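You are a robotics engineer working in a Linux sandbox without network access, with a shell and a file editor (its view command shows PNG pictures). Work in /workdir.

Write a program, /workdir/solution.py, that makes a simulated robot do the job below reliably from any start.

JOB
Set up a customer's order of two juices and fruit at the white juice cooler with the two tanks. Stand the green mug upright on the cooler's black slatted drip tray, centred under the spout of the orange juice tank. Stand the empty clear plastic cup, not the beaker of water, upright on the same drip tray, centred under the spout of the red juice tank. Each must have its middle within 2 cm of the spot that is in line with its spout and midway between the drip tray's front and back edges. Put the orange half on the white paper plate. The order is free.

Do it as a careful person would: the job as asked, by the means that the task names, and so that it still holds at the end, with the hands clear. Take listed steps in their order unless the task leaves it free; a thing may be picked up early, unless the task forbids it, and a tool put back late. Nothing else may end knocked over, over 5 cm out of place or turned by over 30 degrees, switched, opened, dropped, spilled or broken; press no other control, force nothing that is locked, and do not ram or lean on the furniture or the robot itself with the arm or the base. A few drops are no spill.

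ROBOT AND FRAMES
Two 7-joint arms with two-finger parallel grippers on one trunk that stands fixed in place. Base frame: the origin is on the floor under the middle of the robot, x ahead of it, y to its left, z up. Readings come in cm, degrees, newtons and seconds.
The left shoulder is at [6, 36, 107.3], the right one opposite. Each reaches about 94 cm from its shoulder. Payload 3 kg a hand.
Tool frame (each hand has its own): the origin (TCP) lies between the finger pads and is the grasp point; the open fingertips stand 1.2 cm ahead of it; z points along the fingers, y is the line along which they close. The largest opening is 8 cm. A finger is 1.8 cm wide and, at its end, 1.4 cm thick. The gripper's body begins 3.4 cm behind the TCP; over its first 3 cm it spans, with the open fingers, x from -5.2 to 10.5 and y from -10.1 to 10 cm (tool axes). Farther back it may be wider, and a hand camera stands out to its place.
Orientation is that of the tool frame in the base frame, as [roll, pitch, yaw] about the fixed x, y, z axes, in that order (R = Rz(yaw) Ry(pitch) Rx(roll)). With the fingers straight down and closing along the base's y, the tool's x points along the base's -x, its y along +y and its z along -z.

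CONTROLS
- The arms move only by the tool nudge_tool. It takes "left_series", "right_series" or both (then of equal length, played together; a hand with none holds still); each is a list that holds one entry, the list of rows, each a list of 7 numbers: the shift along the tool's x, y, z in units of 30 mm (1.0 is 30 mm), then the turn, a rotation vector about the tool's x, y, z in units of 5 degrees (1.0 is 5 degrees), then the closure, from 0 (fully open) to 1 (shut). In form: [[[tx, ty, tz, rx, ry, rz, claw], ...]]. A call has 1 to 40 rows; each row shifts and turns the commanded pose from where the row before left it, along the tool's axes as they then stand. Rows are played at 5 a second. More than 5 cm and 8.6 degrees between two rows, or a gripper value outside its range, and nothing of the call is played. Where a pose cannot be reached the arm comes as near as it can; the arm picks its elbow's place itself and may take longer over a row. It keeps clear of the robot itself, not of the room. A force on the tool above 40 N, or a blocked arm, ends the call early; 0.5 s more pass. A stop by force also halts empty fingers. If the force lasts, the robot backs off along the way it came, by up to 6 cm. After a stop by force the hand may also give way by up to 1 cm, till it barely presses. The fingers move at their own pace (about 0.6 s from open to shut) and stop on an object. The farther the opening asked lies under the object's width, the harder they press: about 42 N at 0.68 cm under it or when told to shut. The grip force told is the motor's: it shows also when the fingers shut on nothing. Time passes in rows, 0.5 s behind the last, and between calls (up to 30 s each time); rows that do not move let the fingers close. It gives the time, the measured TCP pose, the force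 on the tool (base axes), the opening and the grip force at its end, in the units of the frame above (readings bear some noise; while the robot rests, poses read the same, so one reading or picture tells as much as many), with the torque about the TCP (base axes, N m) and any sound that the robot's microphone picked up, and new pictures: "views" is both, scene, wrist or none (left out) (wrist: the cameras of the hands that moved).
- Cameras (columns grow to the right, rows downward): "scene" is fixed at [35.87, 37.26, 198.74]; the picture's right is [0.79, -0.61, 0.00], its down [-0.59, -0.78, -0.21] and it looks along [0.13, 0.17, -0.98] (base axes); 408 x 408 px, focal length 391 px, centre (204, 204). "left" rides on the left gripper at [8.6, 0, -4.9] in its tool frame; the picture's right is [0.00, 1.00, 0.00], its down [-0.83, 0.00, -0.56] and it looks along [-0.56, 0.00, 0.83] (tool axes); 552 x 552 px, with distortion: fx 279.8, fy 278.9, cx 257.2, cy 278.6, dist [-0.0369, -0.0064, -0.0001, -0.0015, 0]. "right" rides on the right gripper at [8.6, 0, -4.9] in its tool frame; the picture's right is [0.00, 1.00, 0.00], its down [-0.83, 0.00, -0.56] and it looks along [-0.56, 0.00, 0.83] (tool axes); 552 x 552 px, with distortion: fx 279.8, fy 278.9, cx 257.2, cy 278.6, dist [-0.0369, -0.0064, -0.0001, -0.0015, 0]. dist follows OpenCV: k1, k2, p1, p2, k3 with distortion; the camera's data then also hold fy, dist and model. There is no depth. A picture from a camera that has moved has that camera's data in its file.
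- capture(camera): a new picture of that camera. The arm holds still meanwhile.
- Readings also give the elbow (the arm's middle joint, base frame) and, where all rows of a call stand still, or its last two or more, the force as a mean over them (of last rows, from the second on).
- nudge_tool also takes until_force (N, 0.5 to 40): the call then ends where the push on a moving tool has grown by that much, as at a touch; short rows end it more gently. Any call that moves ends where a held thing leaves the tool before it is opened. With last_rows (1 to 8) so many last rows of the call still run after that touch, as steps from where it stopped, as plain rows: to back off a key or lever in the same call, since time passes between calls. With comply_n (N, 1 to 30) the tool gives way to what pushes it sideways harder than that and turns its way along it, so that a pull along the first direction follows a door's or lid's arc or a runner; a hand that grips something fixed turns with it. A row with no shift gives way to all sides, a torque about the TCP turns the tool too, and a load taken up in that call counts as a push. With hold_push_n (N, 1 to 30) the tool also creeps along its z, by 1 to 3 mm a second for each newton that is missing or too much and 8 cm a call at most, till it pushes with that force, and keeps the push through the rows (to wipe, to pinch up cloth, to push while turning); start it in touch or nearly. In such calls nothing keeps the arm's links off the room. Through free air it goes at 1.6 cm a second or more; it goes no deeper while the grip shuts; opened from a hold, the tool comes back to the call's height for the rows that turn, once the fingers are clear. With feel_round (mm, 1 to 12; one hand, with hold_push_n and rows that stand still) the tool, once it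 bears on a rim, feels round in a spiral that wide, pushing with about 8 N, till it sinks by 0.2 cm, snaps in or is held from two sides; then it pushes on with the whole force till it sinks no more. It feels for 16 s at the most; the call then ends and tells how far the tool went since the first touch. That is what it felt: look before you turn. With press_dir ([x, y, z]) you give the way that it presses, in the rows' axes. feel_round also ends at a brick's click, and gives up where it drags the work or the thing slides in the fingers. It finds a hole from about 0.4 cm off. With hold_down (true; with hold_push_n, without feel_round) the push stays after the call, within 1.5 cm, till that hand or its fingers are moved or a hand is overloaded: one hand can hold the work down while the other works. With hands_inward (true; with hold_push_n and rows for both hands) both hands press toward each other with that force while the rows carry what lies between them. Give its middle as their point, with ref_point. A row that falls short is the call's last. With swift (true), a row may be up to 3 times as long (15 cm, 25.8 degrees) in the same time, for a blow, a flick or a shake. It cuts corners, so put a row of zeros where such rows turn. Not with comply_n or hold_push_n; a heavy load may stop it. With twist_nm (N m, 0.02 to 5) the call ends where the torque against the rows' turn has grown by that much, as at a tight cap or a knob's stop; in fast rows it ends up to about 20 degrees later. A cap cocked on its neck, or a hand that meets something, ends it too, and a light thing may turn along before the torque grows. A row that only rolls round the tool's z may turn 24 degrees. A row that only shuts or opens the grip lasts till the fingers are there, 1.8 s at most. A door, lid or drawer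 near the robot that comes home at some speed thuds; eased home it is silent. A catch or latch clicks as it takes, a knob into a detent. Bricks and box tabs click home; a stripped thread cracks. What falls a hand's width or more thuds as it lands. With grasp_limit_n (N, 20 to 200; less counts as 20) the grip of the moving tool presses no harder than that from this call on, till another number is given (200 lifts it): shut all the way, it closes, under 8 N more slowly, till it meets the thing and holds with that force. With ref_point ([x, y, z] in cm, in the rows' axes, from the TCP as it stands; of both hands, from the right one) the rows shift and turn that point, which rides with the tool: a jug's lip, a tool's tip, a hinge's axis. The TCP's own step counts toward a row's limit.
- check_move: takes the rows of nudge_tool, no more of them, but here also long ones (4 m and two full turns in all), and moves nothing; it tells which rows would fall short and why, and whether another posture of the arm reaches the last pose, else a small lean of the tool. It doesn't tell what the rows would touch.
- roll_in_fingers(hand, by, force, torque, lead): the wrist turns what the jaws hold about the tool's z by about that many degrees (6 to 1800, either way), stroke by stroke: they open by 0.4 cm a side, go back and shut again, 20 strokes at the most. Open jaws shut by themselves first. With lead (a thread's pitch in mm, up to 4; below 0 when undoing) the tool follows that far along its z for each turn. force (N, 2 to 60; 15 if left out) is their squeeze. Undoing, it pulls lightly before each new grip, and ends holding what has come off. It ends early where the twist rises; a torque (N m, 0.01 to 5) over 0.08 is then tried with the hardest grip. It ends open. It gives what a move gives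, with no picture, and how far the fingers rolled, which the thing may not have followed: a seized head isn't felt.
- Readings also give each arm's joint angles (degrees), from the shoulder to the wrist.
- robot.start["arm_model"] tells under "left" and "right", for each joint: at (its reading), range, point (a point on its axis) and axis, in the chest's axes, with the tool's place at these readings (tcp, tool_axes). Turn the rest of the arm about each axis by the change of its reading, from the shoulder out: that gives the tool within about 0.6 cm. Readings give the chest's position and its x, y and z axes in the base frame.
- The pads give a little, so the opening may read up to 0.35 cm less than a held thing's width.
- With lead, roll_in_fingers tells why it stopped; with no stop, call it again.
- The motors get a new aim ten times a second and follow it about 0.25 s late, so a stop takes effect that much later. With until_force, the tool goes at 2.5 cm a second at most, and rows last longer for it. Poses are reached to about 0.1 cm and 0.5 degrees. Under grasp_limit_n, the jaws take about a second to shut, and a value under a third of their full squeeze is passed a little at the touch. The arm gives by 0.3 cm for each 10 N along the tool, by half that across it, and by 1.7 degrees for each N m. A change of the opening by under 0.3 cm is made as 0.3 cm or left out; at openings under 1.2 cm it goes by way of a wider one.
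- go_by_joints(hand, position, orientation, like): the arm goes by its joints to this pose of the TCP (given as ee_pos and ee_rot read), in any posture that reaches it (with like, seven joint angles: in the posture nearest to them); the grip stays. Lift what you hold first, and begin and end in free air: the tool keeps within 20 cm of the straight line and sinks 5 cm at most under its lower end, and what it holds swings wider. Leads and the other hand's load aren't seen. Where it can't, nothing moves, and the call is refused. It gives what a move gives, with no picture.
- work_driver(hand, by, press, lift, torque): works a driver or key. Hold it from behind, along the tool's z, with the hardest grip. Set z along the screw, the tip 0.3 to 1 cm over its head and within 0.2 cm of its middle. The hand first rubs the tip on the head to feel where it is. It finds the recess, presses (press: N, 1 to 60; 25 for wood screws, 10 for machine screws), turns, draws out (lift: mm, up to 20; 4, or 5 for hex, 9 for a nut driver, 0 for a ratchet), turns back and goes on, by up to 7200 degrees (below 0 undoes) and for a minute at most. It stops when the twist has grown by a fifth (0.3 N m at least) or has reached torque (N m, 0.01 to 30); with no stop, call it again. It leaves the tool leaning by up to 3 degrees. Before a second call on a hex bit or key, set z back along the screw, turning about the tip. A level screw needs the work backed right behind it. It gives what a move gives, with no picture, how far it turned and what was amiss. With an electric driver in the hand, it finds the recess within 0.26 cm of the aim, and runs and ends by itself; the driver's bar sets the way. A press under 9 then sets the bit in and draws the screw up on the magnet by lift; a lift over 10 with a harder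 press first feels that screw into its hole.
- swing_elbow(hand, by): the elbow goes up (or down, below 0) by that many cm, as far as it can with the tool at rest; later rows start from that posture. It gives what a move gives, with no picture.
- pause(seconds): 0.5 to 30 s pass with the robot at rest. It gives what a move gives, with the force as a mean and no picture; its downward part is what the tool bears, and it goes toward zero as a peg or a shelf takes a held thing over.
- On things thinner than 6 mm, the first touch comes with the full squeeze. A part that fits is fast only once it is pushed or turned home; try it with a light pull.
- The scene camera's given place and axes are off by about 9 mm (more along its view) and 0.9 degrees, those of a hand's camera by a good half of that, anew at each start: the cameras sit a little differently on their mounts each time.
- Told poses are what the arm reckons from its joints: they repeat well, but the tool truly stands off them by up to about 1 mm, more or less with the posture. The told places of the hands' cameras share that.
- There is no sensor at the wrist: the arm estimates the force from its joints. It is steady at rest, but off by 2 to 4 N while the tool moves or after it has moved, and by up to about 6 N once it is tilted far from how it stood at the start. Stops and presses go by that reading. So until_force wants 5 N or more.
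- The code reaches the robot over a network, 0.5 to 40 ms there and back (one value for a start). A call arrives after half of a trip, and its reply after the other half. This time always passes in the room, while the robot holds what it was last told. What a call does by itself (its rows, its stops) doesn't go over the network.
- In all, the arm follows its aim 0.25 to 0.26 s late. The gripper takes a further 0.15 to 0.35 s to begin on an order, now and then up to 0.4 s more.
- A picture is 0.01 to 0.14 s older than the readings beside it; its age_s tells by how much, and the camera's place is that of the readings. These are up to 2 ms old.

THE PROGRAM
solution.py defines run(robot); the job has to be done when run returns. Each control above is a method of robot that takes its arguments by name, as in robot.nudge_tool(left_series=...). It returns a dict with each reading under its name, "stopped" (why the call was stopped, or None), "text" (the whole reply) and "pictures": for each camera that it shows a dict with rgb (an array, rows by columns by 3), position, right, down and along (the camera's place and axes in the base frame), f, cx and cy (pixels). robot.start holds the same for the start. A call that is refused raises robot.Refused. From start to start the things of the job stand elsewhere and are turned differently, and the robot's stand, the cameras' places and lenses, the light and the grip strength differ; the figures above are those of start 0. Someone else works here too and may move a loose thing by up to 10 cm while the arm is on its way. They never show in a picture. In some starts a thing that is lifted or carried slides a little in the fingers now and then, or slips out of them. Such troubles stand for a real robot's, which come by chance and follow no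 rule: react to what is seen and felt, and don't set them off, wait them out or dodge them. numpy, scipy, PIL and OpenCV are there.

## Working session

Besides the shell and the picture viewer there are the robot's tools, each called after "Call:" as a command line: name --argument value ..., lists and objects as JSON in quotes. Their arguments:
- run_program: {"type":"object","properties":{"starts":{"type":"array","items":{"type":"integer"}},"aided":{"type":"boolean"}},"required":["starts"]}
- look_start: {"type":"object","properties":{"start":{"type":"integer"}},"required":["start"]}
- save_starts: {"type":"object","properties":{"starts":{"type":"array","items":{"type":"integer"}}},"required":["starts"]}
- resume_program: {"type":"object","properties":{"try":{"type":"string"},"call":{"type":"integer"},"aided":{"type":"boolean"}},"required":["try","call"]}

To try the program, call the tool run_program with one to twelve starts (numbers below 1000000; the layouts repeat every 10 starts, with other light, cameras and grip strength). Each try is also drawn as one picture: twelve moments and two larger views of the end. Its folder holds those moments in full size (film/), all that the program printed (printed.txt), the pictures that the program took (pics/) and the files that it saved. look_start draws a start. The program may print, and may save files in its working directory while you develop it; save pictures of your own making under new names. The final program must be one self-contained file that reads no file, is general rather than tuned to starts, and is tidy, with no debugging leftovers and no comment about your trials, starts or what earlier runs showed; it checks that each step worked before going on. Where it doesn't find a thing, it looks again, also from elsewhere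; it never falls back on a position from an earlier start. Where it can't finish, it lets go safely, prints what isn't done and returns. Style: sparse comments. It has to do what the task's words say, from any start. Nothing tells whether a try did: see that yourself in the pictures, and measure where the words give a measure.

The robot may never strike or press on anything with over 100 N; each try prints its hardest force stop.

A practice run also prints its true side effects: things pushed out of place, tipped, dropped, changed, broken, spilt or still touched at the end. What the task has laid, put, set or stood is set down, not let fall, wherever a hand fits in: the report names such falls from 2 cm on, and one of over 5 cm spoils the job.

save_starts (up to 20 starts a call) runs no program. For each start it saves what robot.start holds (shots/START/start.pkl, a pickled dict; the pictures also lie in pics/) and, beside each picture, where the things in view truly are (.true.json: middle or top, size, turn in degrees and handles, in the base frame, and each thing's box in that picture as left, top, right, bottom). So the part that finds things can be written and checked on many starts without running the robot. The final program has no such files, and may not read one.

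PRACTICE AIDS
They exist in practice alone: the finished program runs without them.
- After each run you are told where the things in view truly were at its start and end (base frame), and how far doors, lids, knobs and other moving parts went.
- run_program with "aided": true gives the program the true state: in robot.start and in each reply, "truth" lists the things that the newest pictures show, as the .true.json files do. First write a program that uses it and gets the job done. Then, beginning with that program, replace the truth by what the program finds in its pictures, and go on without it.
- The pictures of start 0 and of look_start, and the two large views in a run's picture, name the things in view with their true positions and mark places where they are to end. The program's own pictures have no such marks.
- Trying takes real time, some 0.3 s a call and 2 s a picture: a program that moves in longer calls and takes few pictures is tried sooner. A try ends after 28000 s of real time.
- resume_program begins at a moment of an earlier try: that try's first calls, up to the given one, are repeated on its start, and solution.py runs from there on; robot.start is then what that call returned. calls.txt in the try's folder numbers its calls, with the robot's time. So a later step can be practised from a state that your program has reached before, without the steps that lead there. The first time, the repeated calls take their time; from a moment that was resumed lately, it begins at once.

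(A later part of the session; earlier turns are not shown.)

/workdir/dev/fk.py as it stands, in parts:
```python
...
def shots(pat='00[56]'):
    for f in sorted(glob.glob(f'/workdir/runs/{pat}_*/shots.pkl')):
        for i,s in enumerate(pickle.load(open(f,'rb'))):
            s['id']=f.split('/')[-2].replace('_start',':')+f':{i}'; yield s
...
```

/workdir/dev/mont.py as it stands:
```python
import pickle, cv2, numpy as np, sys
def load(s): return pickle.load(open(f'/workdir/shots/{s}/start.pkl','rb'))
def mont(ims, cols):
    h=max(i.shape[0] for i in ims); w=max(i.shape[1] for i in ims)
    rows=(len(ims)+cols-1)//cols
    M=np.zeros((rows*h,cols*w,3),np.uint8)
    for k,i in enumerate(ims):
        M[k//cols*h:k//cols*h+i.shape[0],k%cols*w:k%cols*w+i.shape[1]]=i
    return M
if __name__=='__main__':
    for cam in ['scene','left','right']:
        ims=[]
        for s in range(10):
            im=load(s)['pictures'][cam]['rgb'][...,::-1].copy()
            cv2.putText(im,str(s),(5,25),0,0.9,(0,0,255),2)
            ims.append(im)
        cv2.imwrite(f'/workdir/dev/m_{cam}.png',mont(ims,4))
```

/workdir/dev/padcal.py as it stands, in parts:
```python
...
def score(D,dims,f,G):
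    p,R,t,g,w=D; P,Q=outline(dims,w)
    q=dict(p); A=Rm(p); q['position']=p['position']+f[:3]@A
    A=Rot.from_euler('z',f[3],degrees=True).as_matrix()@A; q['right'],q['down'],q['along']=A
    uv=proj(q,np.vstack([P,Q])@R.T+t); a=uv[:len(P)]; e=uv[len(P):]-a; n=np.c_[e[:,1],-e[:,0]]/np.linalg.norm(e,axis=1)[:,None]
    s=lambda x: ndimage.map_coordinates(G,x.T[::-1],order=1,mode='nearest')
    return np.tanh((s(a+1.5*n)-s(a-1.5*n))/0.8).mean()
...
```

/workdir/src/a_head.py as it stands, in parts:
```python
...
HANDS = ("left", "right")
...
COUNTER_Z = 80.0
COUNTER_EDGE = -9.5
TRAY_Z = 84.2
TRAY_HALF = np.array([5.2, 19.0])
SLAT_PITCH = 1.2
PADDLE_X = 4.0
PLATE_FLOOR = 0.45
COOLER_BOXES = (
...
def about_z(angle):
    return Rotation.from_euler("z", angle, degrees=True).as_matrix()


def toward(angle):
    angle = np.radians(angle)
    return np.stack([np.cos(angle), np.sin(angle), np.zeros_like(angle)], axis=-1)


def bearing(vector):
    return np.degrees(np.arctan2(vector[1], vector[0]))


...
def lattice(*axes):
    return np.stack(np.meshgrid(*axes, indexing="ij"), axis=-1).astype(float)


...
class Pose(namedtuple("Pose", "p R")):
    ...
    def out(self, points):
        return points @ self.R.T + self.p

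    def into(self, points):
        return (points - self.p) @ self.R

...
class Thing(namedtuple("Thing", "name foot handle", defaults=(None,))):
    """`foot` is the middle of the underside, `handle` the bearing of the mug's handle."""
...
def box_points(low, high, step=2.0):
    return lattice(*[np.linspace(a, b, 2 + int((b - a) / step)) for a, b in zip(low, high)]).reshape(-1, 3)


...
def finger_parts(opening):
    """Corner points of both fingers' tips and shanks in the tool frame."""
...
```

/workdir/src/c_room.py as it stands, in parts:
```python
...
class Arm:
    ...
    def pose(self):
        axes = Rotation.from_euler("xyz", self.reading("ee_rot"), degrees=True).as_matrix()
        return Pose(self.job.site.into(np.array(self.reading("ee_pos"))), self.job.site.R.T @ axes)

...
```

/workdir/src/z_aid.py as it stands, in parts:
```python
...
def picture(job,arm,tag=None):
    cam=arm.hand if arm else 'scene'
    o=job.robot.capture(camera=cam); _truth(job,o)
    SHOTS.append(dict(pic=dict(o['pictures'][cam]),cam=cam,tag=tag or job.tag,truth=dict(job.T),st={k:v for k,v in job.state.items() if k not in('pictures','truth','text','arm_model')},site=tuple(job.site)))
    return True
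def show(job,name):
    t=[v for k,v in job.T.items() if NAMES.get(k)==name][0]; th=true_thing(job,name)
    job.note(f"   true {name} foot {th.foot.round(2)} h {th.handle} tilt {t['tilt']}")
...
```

View /workdir/dev/v1.png

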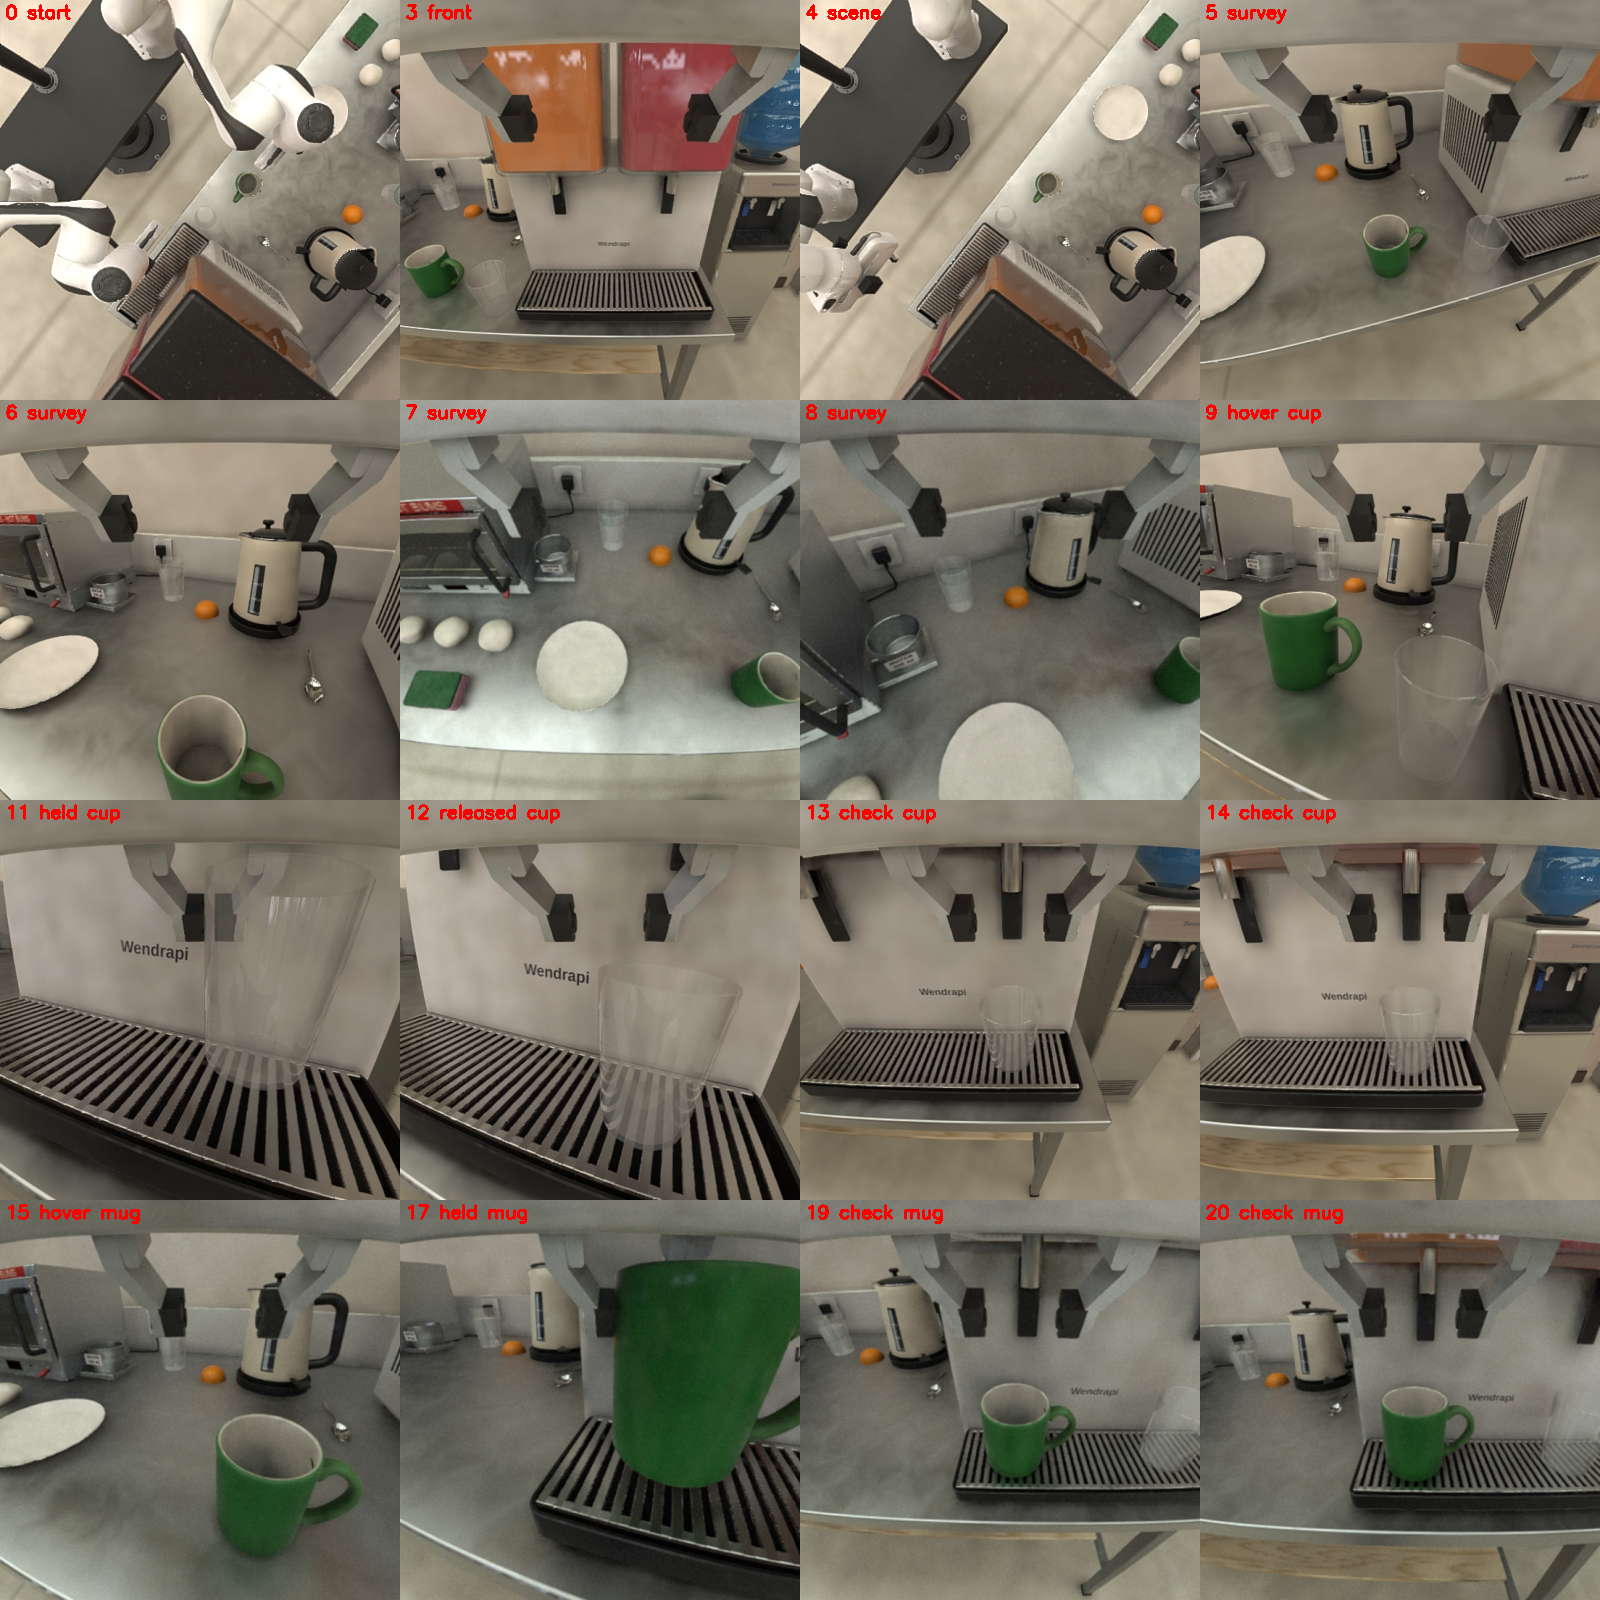

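View /workdir/dev/v.png

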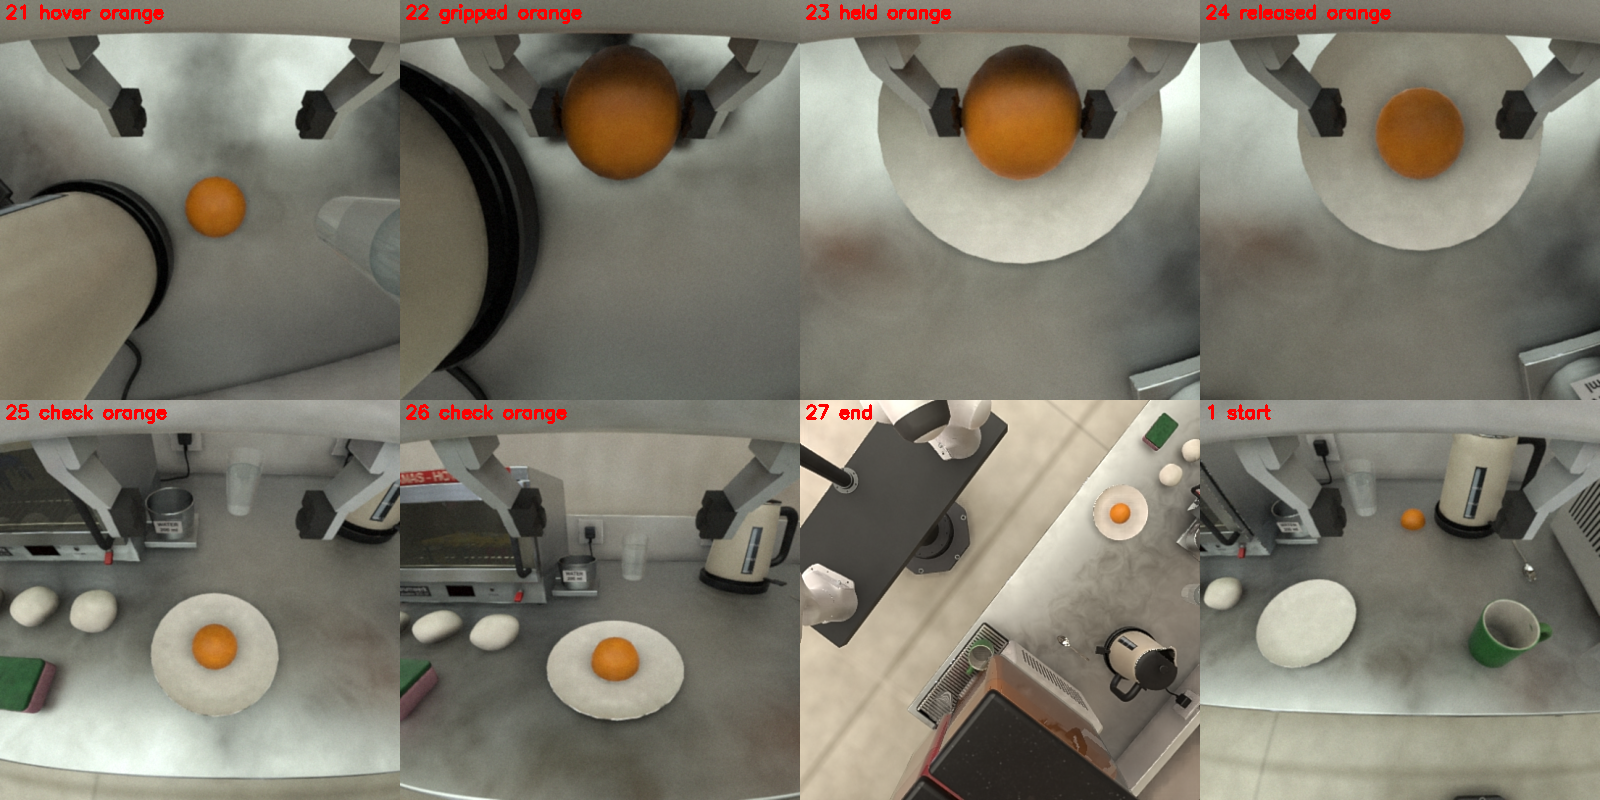

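```bash
cd /workdir/dev && python3 -c "
from mont import *
ims=[]
for s in range(10):
    d=load(s)['pictures']
    a=[cv2.resize(d[c]['rgb'][...,::-1],(270,270),interpolation=cv2.INTER_AREA) for c in('scene','left','right')]
    im=np.hstack(a); cv2.putText(im,str(s),(5,25),0,0.9,(0,0,255),2); ims.append(im)
cv2.imwrite('v.png',mont(ims,2))"
```

```text
(no output)
```

View /workdir/dev/v.png

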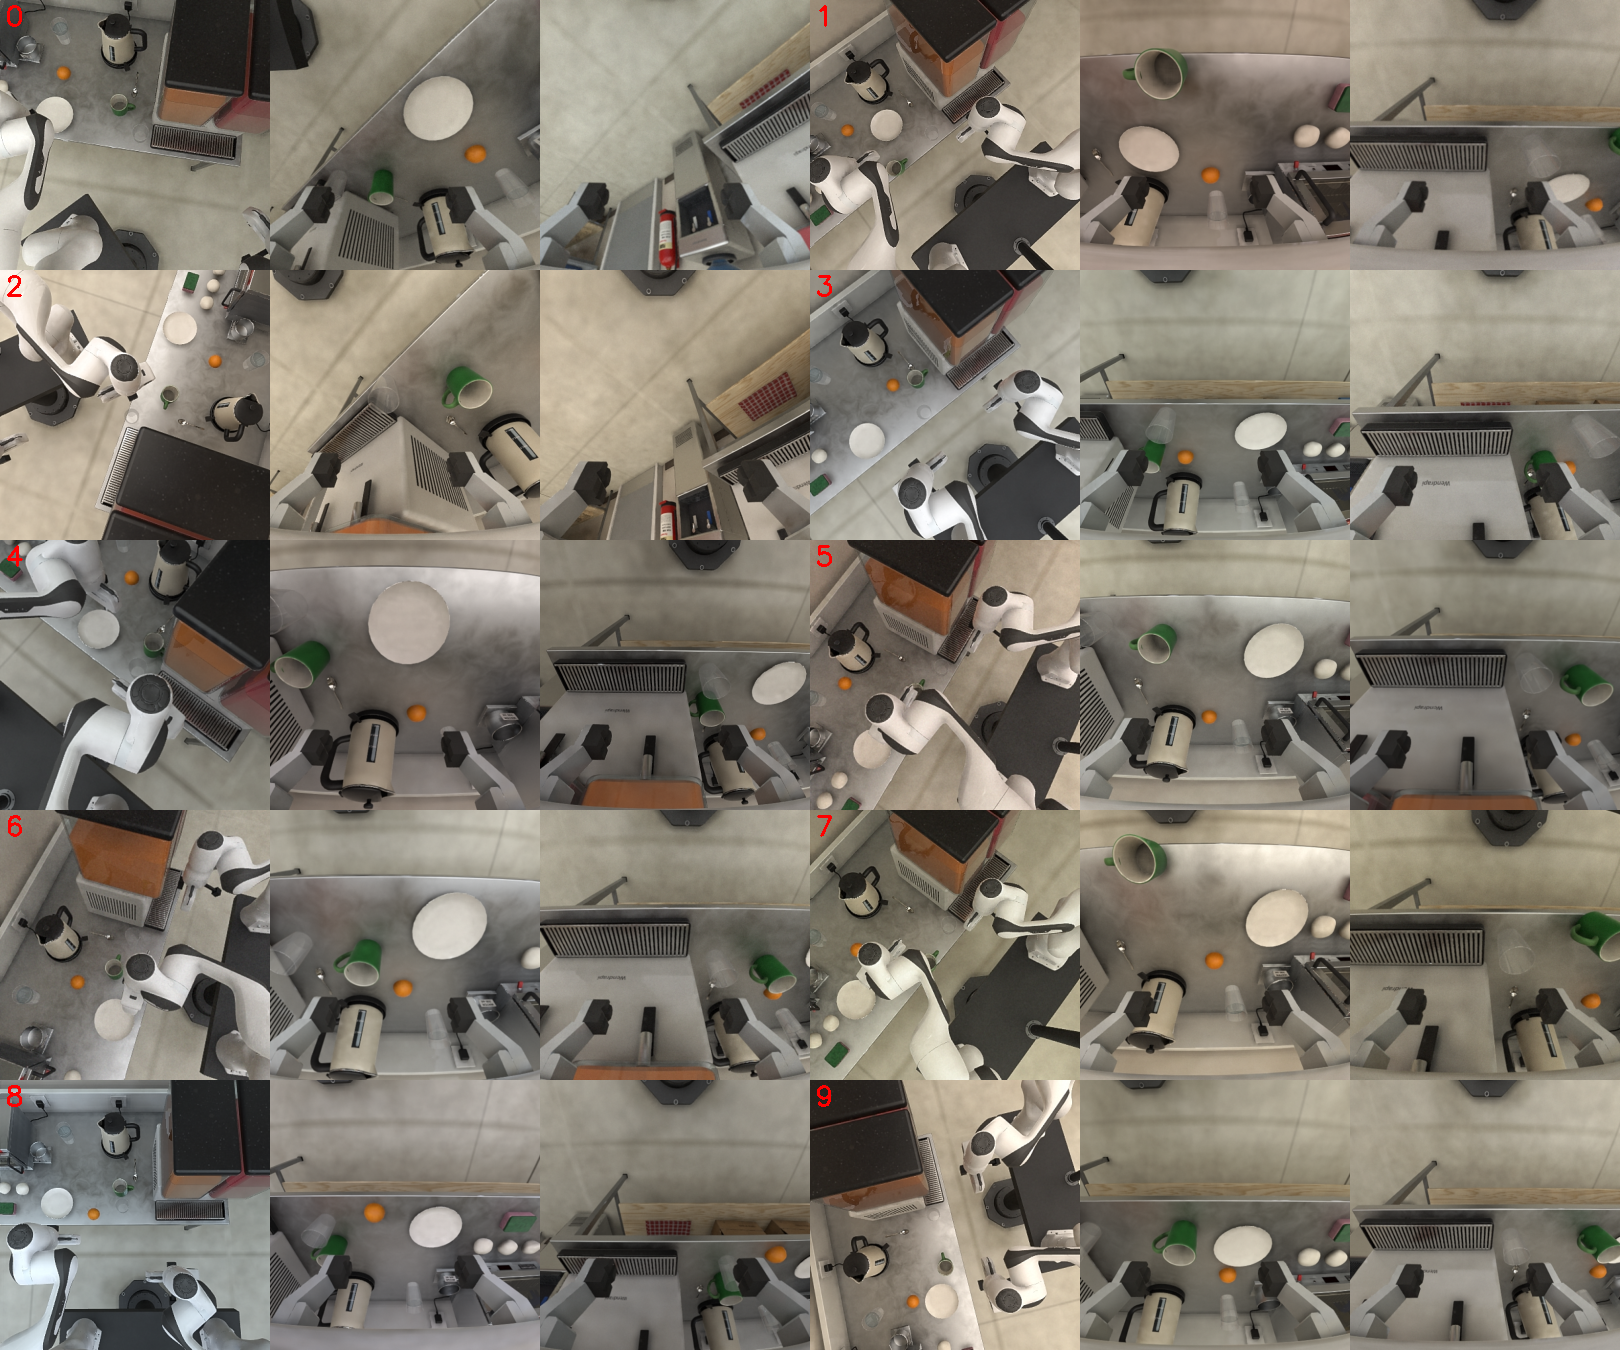

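```bash
cd /workdir && cat > src/b_eyes.py <<'EOF'


# ---------------------------------------------------------------- pictures

def blurred(image, sigma):
    return cv2.GaussianBlur(image, (0, 0), sigma)


def sample(layer, pixels):
    flat = np.resize(pixels.astype(np.float32).reshape(-1, 2), (pixels.size // 2048 + 1, 1024, 2))
    values = cv2.remap(layer, flat, None, cv2.INTER_LINEAR, borderMode=cv2.BORDER_REPLICATE)
    return values.reshape(-1, *layer.shape[2:])[:pixels.size // 2].reshape(*pixels.shape[:-1], *layer.shape[2:])


def normals_of(line):
    """Unit vectors across a run of pixels."""
    along = np.gradient(line, axis=-2)
    return along[..., ::-1] * (1, -1) / (np.linalg.norm(along, axis=-1, keepdims=True) + 1e-9)


def polish(score, guess, scales):
    """Climbs to the nearest maximum of `score`."""
    simplex = np.vstack([guess, guess + np.diag(scales)])
    best = optimize.minimize(lambda values: -score(values), guess, method="Nelder-Mead",
                             options=dict(initial_simplex=simplex, xatol=0.01, fatol=1e-4))
    return best.x, -best.fun


class View:
    """A picture with its camera's pose and lens."""

    def __init__(self, picture):
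        self.rgb = picture["rgb"].astype(np.float32)
        self.shade = np.log(self.rgb.mean(axis=2) + 8)
        self.camera = Pose(np.array(picture["position"]), np.column_stack([picture[k] for k in ("right", "down", "along")]))
        self.focus = np.array([picture["f"], picture.get("fy", picture["f"])])
        self.centre = np.array([picture["cx"], picture["cy"]])
        self.lens = picture.get("dist", np.zeros(5))
        self.free = np.zeros(self.shade.shape, np.float32)
        self.free[3:-3, 3:-3] = 1

    def image_of(self, local):
        k1, k2, p1, p2, k3 = self.lens
        depth = np.maximum(local[..., 2], 0.01)
        x, y = np.clip(local[..., 0] / depth, -9, 9), np.clip(local[..., 1] / depth, -9, 9)
        square = np.minimum(x * x + y * y, 2.5)
        radial = 1 + square * (k1 + square * (k2 + square * k3))
        bent = np.stack([x * radial + 2 * p1 * x * y + p2 * (square + 2 * x * x),
                         y * radial + 2 * p2 * x * y + p1 * (square + 2 * y * y)], axis=-1)
        return bent * self.focus + self.centre

    def pixels(self, points):
        return self.image_of(self.camera.into(points))

    def sees(self, points):
        return sample(self.free, self.pixels(points)) > 0.5

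    def mask_hand(self, pose, opening):
        for part in [*finger_parts(opening), PALM_SEEN]:
            outline = cv2.convexHull(self.pixels(pose.out(part)).round().astype(np.int32))
            cv2.fillConvexPoly(self.free, outline, 0)
            cv2.polylines(self.free, [outline], True, 0, 9)


def camera_fix(view, pose, opening):
    """How a hand's camera really sits on its mount, from where the dark finger pads show, and how well that fits."""
    inner, outer = opening / 2 + 0.35, opening / 2 + 1.02
    corners = np.array([(0.96, inner, 0.85), (0.96, outer, 0.85), (0.96, outer, -0.61),
                        (-0.96, outer, -0.61), (-0.96, inner, -0.61)])
    pad = np.vstack([np.linspace(a, b, count + 2)[1:-1] for a, b, count in zip(corners, corners[1:], (4, 10, 10, 4))])
    pads = view.camera.into(pose.out(np.stack([pad, pad[::-1] * (1, -1, 1)])))
    across = normals_of(view.image_of(pads))

    def contrast(shade, local, reach):
        at = view.image_of(local)
        step = sample(shade, at + reach * across) - sample(shade, at - reach * across)
        return np.tanh(step / 0.8).mean(axis=-1)

    shifts = lattice(*[np.arange(-1.8, 1.81, 0.15)] * 3).reshape(-1, 1, 1, 3)
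    rough = contrast(blurred(view.shade, 2), pads - shifts, 4.0).min(axis=-1)
    shade = blurred(view.shade, 1)
    values, fit = polish(lambda v: contrast(shade, Pose(v[:3], about_z(v[3])).into(pads), 1.5).mean(),
                         np.r_[shifts[rough.argmax()].ravel(), 0.0], (0.08, 0.08, 0.08, 0.4))
    return Pose(values[:3], about_z(values[3])), fit
EOF
cat > dev/lib.py <<'EOF'
import pickle,glob,sys,time
for f in ('a_head','b_eyes','c_room','d_job'): exec(compile(open(f'/workdir/src/{f}.py').read(),f,'exec'))
from mont import mont,load
np.set_printoptions(precision=2,suppress=True,linewidth=200)
def runs(pat='00[56]'):
    for f in sorted(glob.glob(f'/workdir/runs/{pat}_*/shots.pkl')):
        yield f.split('/')[-2].replace('_start',':'),pickle.load(open(f,'rb'))
def hand_pose(st,h): return Pose(np.array(st[h+'_ee_pos']),Rotation.from_euler('xyz',st[h+'_ee_rot'],degrees=True).as_matrix())
EOF
cd dev && cat > t1.py <<'EOF'
from lib import *
print(set((c,str(load(s)['pictures'][c].get('model')),load(s)['pictures'][c]['rgb'].shape) for s in range(20) for c in('scene','left','right')))
for s in range(0,20,3):
    for c in('scene','left','right'): p=load(s)['pictures'][c]; print(s,c,p['f'],p['cx'],p['cy'],p.get('dist'))
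for name,S in list(runs())[:4]:
    for h in HANDS:
        for s in S:
            if s['cam']==h and s['tag'].split()[0] in('start','front','survey','hover'):
                t=time.time(); f,fit=camera_fix(View(s['pic']),hand_pose(s['st'],h),s['st'][h+'_width'])
                print(name,h,s['tag'],f.p,round(bearing(f.R[:,0]),2),round(fit,2),round(time.time()-t,2))
EOF
python3 t1.py
```

```text
{('scene', 'None', (408, 408, 3)), ('right', 'radial', (552, 552, 3)), ('left', 'radial', (552, 552, 3))}
0 scene 391.1 204.0 204.0 None
0 left 279.8 257.2 278.6 [-0.04 -0.01 -0.   -0.    0.  ]
0 right 279.8 257.2 278.6 [-0.04 -0.01 -0.   -0.    0.  ]
3 scene 330.5 204.0 204.0 None
3 left 279.8 257.2 278.6 [-0.04 -0.01 -0.   -0.    0.  ]
3 right 279.8 257.2 278.6 [-0.04 -0.01 -0.   -0.    0.  ]
6 scene 337.0 204.0 204.0 None
6 left 279.8 257.2 278.6 [-0.04 -0.01 -0.   -0.    0.  ]
6 right 279.8 257.2 278.6 [-0.04 -0.01 -0.   -0.    0.  ]
9 scene 308.6 204.0 204.0 None
9 left 279.8 257.2 278.6 [-0.04 -0.01 -0.   -0.    0.  ]
9 right 279.8 257.2 278.6 [-0.04 -0.01 -0.   -0.    0.  ]
12 scene 363.3 204.0 204.0 None
12 left 279.8 257.2 278.6 [-0.04 -0.01 -0.   -0.    0.  ]
12 right 279.8 257.2 278.6 [-0.04 -0.01 -0.   -0.    0.  ]
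15 scene 339.5 204.0 204.0 None
15 left 279.8 257.2 278.6 [-0.04 -0.01 -0.   -0.    0.  ]
15 right 279.8 257.2 278.6 [-0.04 -0.01 -0.   -0.    0.  ]
18 scene 337.3 204.0 204.0 None
18 left 279.8 257.2 278.6 [-0.04 -0.01 -0.   -0.    0.  ]
18 right 279.8 257.2 278.6 [-0.04 -0.01 -0.   -0.    0.  ]
005:25 left start [ 0.26  0.05 -0.98] -0.76 0.66 0.24
005:25 left survey [ 0.23  0.09 -0.96] -0.76 0.69 0.15
005:25 left survey [ 0.25  0.1  -0.91] -0.71 0.76 0.13
005:25 left hover mug [ 0.31  0.01 -1.18] -0.17 0.68 0.14
005:25 left hover orange [ 0.52  0.1  -0.97] -0.64 0.77 0.15
005:25 right start [-0.25  0.21 -1.18] -0.07 0.78 0.12
005:25 right front [-0.27  0.19 -1.2 ] -0.01 0.77 0.14
005:25 right survey [-0.25  0.22 -1.16] 0.09 0.79 0.16
005:25 right survey [-0.23  0.2  -1.22] 0.07 0.77 0.17
005:25 right hover cup [-0.22  0.14 -1.42] 0.24 0.66 0.13
006:30 left start [-0.2   0.03 -1.22] -0.13 0.78 0.14
006:30 left front [-0.22 -0.05 -1.26] -0.1 0.75 0.15
006:30 left survey [-0.2  -0.05 -1.26] -0.09 0.77 0.14
006:30 left survey [-0.19 -0.13 -1.3 ] -0.16 0.71 0.18
006:30 left survey [-0.26 -0.05 -1.27] -0.36 0.7 0.18
006:30 left survey [-0.19 -0.01 -1.23] -0.11 0.8 0.12
006:30 left hover cup [-0.2  -0.17 -1.52] -0.09 0.71 0.14
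006:30 left hover mug [-0.24 -0.15 -1.55] -0.46 0.72 0.13
006:30 left hover mug [-0.2  -0.18 -1.52] -0.15 0.74 0.13
006:30 right start [0.22 0.13 0.44] -0.02 0.72 0.13
006:31 left start [ 0.69 -0.02  0.1 ] -0.4 0.62 0.15
006:31 left survey [ 0.69 -0.03  0.13] -0.61 0.71 0.17
006:31 left survey [ 0.69 -0.09  0.06] -0.48 0.81 0.17
006:31 left hover mug [ 0.67 -0.07 -0.  ] -0.44 0.71 0.15
006:31 right start [ 0.05 -0.23 -0.6 ] 0.37 0.79 0.14
006:31 right front [ 0.07 -0.24 -0.56] 0.36 0.75 0.16
006:31 right survey [ 0.02 -0.22 -0.58] 0.46 0.8 0.13
006:31 right survey [ 0.03 -0.25 -0.58] 0.51 0.78 0.15
006:31 right hover cup [ 0.06 -0.34 -0.81] 0.87 0.62 0.15
006:31 right hover cup [ 0.04 -0.3  -0.76] 0.27 0.71 0.15
006:32 left start [ 0.23 -0.29  1.45] -0.34 0.74 0.13
006:32 left front [ 0.17 -0.3   1.57] -0.31 0.7 0.13
006:32 left survey [ 0.13 -0.24  1.46] -0.46 0.73 0.16
006:32 left survey [ 0.1  -0.22  1.51] -0.44 0.71 0.14
006:32 left survey [ 0.11 -0.25  1.47] -0.5 0.71 0.15
006:32 left survey [ 0.2  -0.29  1.49] -0.35 0.76 0.18
006:32 left hover cup [ 0.09 -0.35  1.43] -0.13 0.64 0.18
006:32 left hover mug [ 0.11 -0.35  1.42] -0.34 0.71 0.16
006:32 right start [-0.27  0.66  0.18] 0.04 0.76 0.16
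```

```bash
cd /workdir && python3 - <<'EOF'
import re
p='src/b_eyes.py'; s=open(p).read()
s=s.replace("for part in [*finger_parts(opening), PALM_SEEN]:","for part in [*finger_parts(opening), box_points((-3, -9, -3.4), (2.9, 9, -3.0))]:")
open(p,'w').write(s)
EOF
cd dev && cat >> lib.py <<'EOF'
def views(S,site=None):
    """calibrated views in the true site frame"""
    fix={}
    for h in HANDS:
        c=[camera_fix(View(s['pic']),hand_pose(s['st'],h),s['st'][h+'_width']) for s in S if s['cam']==h and s['tag'] in('start',)]
        fix[h]=max(c,key=lambda e:e[1])[0]
    out=[]
    for s in S:
        v=View(s['pic']); v.tag=s['tag']; v.s=s; v.cam=s['cam']
        if s['cam']!='scene':
            f=fix[s['cam']]; v.camera=Pose(v.camera.out(f.p),v.camera.R@f.R); v.mask_hand(hand_pose(s['st'],s['cam']),s['st'][s['cam']+'_width'])
        v.base_camera=v.camera
        F=Pose(*s['site']) if site is None else site
        v.camera=Pose(F.into(v.camera.p),F.R.T@v.camera.R); out.append(v)
    return out
NAMES={'mug':'mug','cup':'clear drink cup','orange':'orange half','plate':'paper plate'}
def truth(v,name):
    t=v.s['truth'][NAMES[name]]; F=Pose(*v.s['site'])
    c=F.into(np.array(t['centre'])); c[2]=t['foot_top_z'][0]
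    if name!='mug': return Thing(name,c)
    h=t['yaw']-bearing(F.R[:,0]); return Thing(name,c-1.9*toward(h),h)
def bgr(v): return np.ascontiguousarray(v.rgb[...,::-1].astype(np.uint8))
EOF
cat > t2.py <<'EOF'
from lib import *
ims=[]
for name,S in list(runs())[:4]:
    V=views(S)
    for v in [v for v in V if v.tag in('front','hover cup')][:2]:
        im=bgr(v); im[v.free<0.5,2]=160; ims.append(cv2.resize(im[::-1,::-1],(400,400)))
cv2.imwrite('v.png',mont(ims,4))
# mean rectified tray and front
A=[];B=[]
for name,S in runs():
    v=[v for v in views(S) if v.tag=='front'][0]; print(name,v.cam,v.camera.p)
    A.append(sample(v.rgb,v.pixels(lattice(np.arange(10,-14,-.05),np.arange(26,-26,-.05),[84.2])[:,:,0])))
    B.append(sample(v.rgb,v.pixels(lattice([4.0],np.arange(26,-26,-.05),np.arange(116,84,-.05))[0].transpose(1,0,2))))
im=np.vstack([np.mean(B,0),np.mean(A,0)])[...,::-1].astype(np.uint8).copy()
for y in range(-25,26,5): cv2.putText(im,str(y),(int((26-y)*20)-5,655),0,.4,(0,0,255)); cv2.line(im,(int((26-y)*20),630),(int((26-y)*20),640),(0,0,255))
for x in range(-12,10,2): cv2.putText(im,str(x),(12,640+int((10-x)*20)+4),0,.4,(0,0,255)); cv2.line(im,(0,640+int((10-x)*20)),(10,640+int((10-x)*20)),(0,0,255))
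for z in range(86,116,2): cv2.putText(im,str(z),(12,int((116-z)*20)+4),0,.4,(0,0,255)); cv2.line(im,(0,int((116-z)*20)),(10,int((116-z)*20)),(0,0,255))
cv2.imwrite('v1.png',im)
for a in A:
    r=a[180:220].mean((0,2))[200:840]; r=(r-r.mean())*np.hanning(640); F=abs(np.fft.rfft(r,65536)); k=F[500:].argmax()+500; print(round(65536/k*.05,3),end=' ')
EOF
python3 t2.py
```

```text
005:25 right [-29.31  -0.35 119.51]
006:30 left [-29.35  -0.1  119.46]
006:31 right [-29.02  -0.04 119.01]
006:32 left [-27.28   0.12 117.96]
006:33 right [-28.63   0.27 119.1 ]
006:34 right [-28.66   0.1  118.24]
006:36 right [-29.53  -0.01 118.96]
006:37 right [-28.98   0.05 118.5 ]
006:38 right [-29.09  -0.16 118.65]
006:39 right [-28.38  -0.47 118.66]
1.102 1.103 1.101 1.103 1.097 1.09 1.102 1.095 1.1 1.098 
```

View /workdir/dev/v.png

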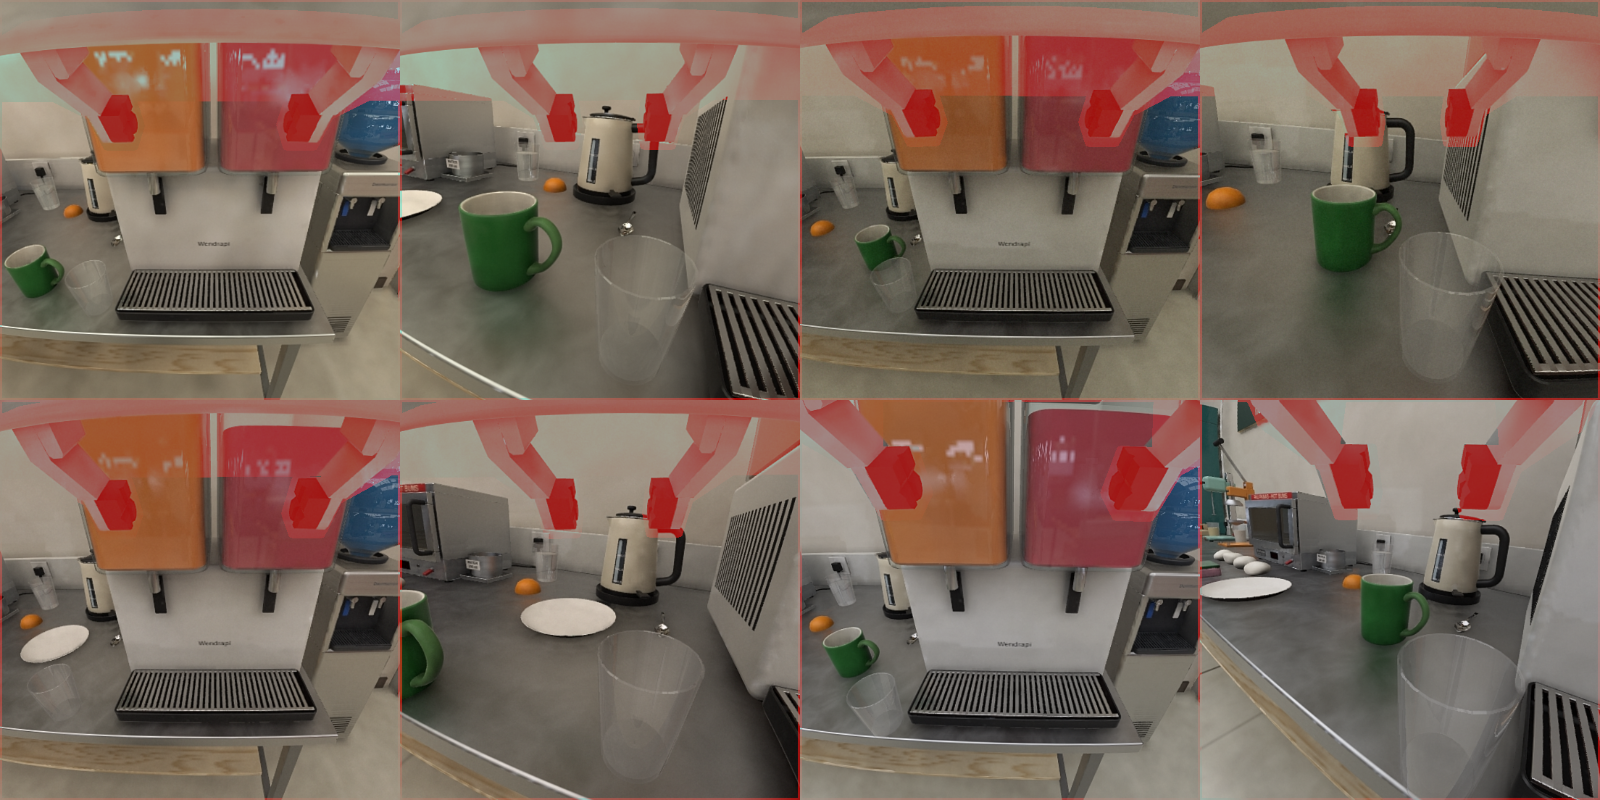

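View /workdir/dev/v1.png

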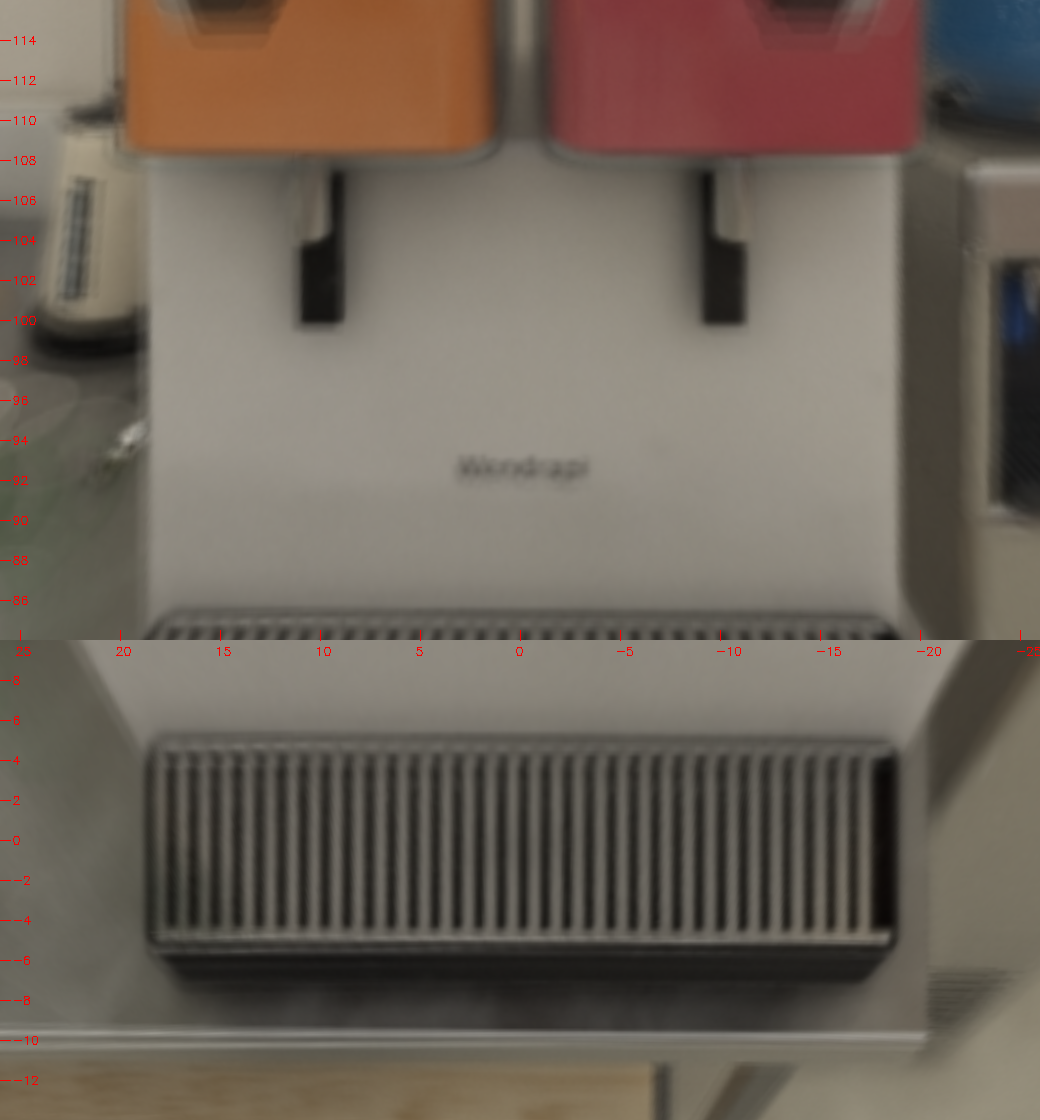

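```bash
cd /workdir && python3 - <<'EOF'
p='src/b_eyes.py'; s=open(p).read()
s=s.replace("box_points((-3, -9, -3.4), (2.9, 9, -3.0))","box_points((-3, -5.5, -3.4), (2.9, 5.5, -3.0))")
s+='''

# ---------------------------------------------------------------- finding the cooler

def find_tray(views):
    """The cooler's frame, roughly, from the slats of its drip tray; None if they don't show."""
    cell = 0.25
    plane = lattice(np.arange(15, 125, cell), np.arange(-100, 100, cell), [TRAY_Z])[:, :, 0]
    ripples = []
    for view in views:
        shade = sample(view.shade, view.pixels(plane))
        ripples.append(np.clip(shade - blurred(shade, 2), -0.15, 0.15) * view.sees(plane))
    window = lattice(*[np.arange(-24.0, 25)] * 2, [0])[:, :, 0]
    best = (0.25, None)
    for heading in np.arange(-85.0, 86, 5):
        phase = (2 * np.pi / SLAT_PITCH * plane @ toward(heading + 90)).astype(np.float32)
        wave = np.dstack([np.cos(phase), np.sin(phase)])
        strength = np.max([np.linalg.norm(blurred(ripple[..., None] * wave, 5)[::4, ::4], axis=2) for ripple in ripples], 0)
        beyond = (np.abs(window @ about_z(heading))[..., :2] - TRAY_HALF).max(axis=2)
        inside, around = beyond < -0.7, (beyond > 0.7) & (beyond < 4)
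        fit = cv2.filter2D(np.tanh(strength / 0.03), -1, inside / inside.sum() - around / around.sum())
        if fit.max() > best[0]:
            best = fit.max(), Pose(plane[::4, ::4].reshape(-1, 3)[fit.argmax()] * (1, 1, 0), about_z(heading))
    return best


def cooler_edges(spread):
    """Pairs of points on the dark and the light side of the tray's and the paddles' edges."""
    back, side = TRAY_HALF
    edges = [((back, -16, TRAY_Z), (back, 16, TRAY_Z), (0.4, 0, 0)), ((-back, -16, TRAY_Z), (-back, 16, TRAY_Z), (0.3, 0, 0))]
    for sign in (1, -1):
        y = sign * spread
        edges += [((-4, sign * side, TRAY_Z), (4, sign * side, TRAY_Z), (0, sign * 0.35, 0)),
                  ((PADDLE_X, y - 0.7, PADDLE_Z), (PADDLE_X, y + 0.7, PADDLE_Z), (0, 0, -0.4))]
        edges += [((PADDLE_X, y + 1.1 * way, PADDLE_Z + 0.5), (PADDLE_X, y + 1.1 * way, PADDLE_Z + 3), (0, 0.4 * way, 0))
                  for way in (1, -1)]
    return np.array([[np.linspace(a, b, 8) + way * np.array(lighter) for a, b, lighter in edges] for way in (-1, 1)])


def fit_cooler(view):
    """From a view of its front: the cooler's frame and the y of each juice's spout, or None."""
    def contrast(shade, points):
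        values = sample(shade, view.pixels(points))
        return np.tanh((values[..., 1, :, :] - values[..., 0, :, :]) / 0.5).mean(axis=(-1, -2))

    def frame(values):
        return Pose(np.array([values[0], values[1], 0.0]), about_z(values[2]))

    shade, shifts = blurred(view.shade, 1), lattice(*[np.arange(-6, 6.1, 0.3)] * 2, [0]).reshape(-1, 1, 1, 1, 3)
    fits = []
    for turn in np.arange(-7.5, 7.6, 1.5):
        rough = contrast(shade, cooler_edges(SPOUT_SPREAD) @ about_z(turn).T + shifts)
        fits.append(polish(lambda v: contrast(shade, frame(v).out(cooler_edges(v[3]))),
                           np.r_[shifts[rough.argmax()].ravel()[:2], turn, SPOUT_SPREAD], (0.15, 0.15, 0.7, 0.15)))
    values, fit = max(fits, key=lambda found: found[1])
    site, tints = frame(values), {}
    for y in (values[3], -values[3]):
        tank = site.out(box_points((-0.5, y - 5, 110), (-0.5, y + 5, 114)))
        red, green, blue = np.median(sample(view.rgb, view.pixels(tank[view.sees(tank)])), axis=0)
        tints[y] = (green - blue) / (red + 1)
    return site, dict(zip(("red", "orange"), sorted(tints, key=tints.get))), fit, tints
'''
open(p,'w').write(s)
p='src/a_head.py'; s=open(p).read()
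s=s.replace("SLAT_PITCH = 1.2\nPADDLE_X = 4.0\n","SLAT_PITCH = 1.1\nPADDLE_X, PADDLE_Z = 4.0, 99.9\nSPOUT_SPREAD = 10.0\n").replace("TRAY_HALF = np.array([5.2, 19.0])","TRAY_HALF = np.array([5.3, 18.9])").replace("COUNTER_EDGE = -9.5","COUNTER_EDGE = -7.5")
open(p,'w').write(s)
EOF
cd dev && cat > t3.py <<'EOF'
from lib import *
import json
for s in range(20):
    d=load(s); V=[]
    for c in('scene','left','right'):
        v=View(d['pictures'][c])
        if c!='scene':
            f,fit=camera_fix(v,hand_pose(d,c),d[c+'_width']); v.camera=Pose(v.camera.out(f.p),v.camera.R@f.R); v.mask_hand(hand_pose(d,c),d[c+'_width'])
            if fit<0.65: print('   padfit',s,c,fit,f.p)
        V.append(v)
    T={}
    for c in('scene','left','right'):
        j=json.load(open(f'/workdir/shots/{s}/pics/000_{c}.true.json'))
        for t in (j['things'] if isinstance(j,dict) else j): T[t['name']]=t
    t=time.time(); fit,site=find_tray(V); t=time.time()-t
    L=T['left juice cooler drip tray']; F=Pose(np.array(L['top'])*(1,1,0)-10*toward(L['yaw']+180.),about_z(L['yaw']+90))
    print(s,round(fit,2),F.into(site.p),round(bearing(site.R[:,0])-bearing(F.R[:,0]),1),round(t,1), [round(float(find_tray([v])[0]),2) for v in V] if s<10 else '')
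for name,S in runs():
    v=[v for v in views(S) if v.tag=='front'][0]; t=time.time()
    site,sp,fit,tints=fit_cooler(v); print(name,site.p,round(bearing(site.R[:,0]),2),{k:round(float(x),2) for k,x in sp.items()},round(fit,2),np.array(list(tints.values())),round(time.time()-t,1))
EOF
python3 t3.py
```

```text
0 0.8 [-0.14  2.22  0.  ] 0.0 1.3 [0.83, 0.25, 0.71]
1 0.75 [-0.5  2.   0. ] 0.0 1.3 [0.81, 0.25, 0.87]
2 0.68 [-1.56  3.64  0.  ] 0.0 1.2 [0.68, 0.71, 0.41]
3 0.73 [-0.5  1.   0. ] 0.0 1.2 [0.85, 0.3, 0.85]
4 0.78 [0.5 0.  0. ] 0.0 1.0 [0.7, 0.25, 0.84]
5 0.82 [-0.5  2.   0. ] 0.0 1.1 [0.68, 0.25, 0.88]
6 0.81 [-0.5  1.   0. ] 0.0 1.0 [0.77, 0.25, 0.88]
7 0.75 [1.5 1.  0. ] 5.0 1.2 [0.66, 0.25, 0.83]
   padfit 8 left 0.6461330652236938 [-0.51  0.34 -0.71]
8 0.75 [-0.5  1.   0. ] 0.0 1.0 [0.83, 0.25, 0.6]
9 0.78 [-0.5  1.   0. ] 0.0 1.2 [0.74, 0.25, 0.84]
10 0.75 [-1.56  2.22  0.  ] 0.0 1.1 
11 0.78 [-0.5  2.   0. ] 0.0 1.2 
12 0.78 [0.57 1.51 0.  ] 0.0 1.2 
13 0.79 [0.5 1.  0. ] 0.0 1.1 
14 0.78 [-0.5  2.   0. ] 0.0 1.2 
   padfit 15 left 0.611475944519043 [ 0.56 -0.34  0.24]
15 0.79 [0.5 1.  0. ] 0.0 1.1 
16 0.78 [-0.5  1.   0. ] 0.0 1.2 
   padfit 17 left 0.6056841611862183 [ 0.64  0.3  -0.74]
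17 0.78 [-0.5  2.   0. ] 0.0 1.4 
18 0.75 [0.5 2.  0. ] 5.0 1.3 
19 0.76 [-0.5  2.   0. ] 0.0 1.4 
005:25 [ 0.39 -0.19  0.  ] 0.14 {'red': -10.12, 'orange': 10.12} 0.95 [0.24 0.02] 0.8
006:30 [0.22 0.09 0.  ] -0.01 {'red': -10.14, 'orange': 10.14} 0.95 [0.25 0.02] 0.9
006:31 [ 0.07 -0.14  0.  ] -0.51 {'red': -10.09, 'orange': 10.09} 0.95 [ 0.24 -0.01] 0.7
006:32 [0.25 0.03 0.  ] -0.95 {'red': -10.17, 'orange': 10.17} 0.95 [ 0.22 -0.03] 0.8
006:33 [ 0.03 -0.09  0.  ] 0.15 {'red': -10.04, 'orange': 10.04} 0.93 [ 0.24 -0.02] 0.9
006:34 [-0.61 -0.27  0.  ] -0.08 {'red': -9.92, 'orange': 9.92} 0.9 [ 0.27 -0.01] 0.8
006:36 [ 0.19 -0.31  0.  ] -0.41 {'red': -10.12, 'orange': 10.12} 0.93 [0.24 0.  ] 1.3
006:37 [-0.47  0.14  0.  ] 0.36 {'red': -9.98, 'orange': 9.98} 0.91 [ 0.23 -0.01] 1.0
006:38 [-0.04  0.17  0.  ] 0.75 {'red': -10.09, 'orange': 10.09} 0.92 [0.26 0.01] 0.9
006:39 [-0.34  0.07  0.  ] 0.85 {'red': -10.01, 'orange': 10.01} 0.95 [ 0.24 -0.01] 1.1
```

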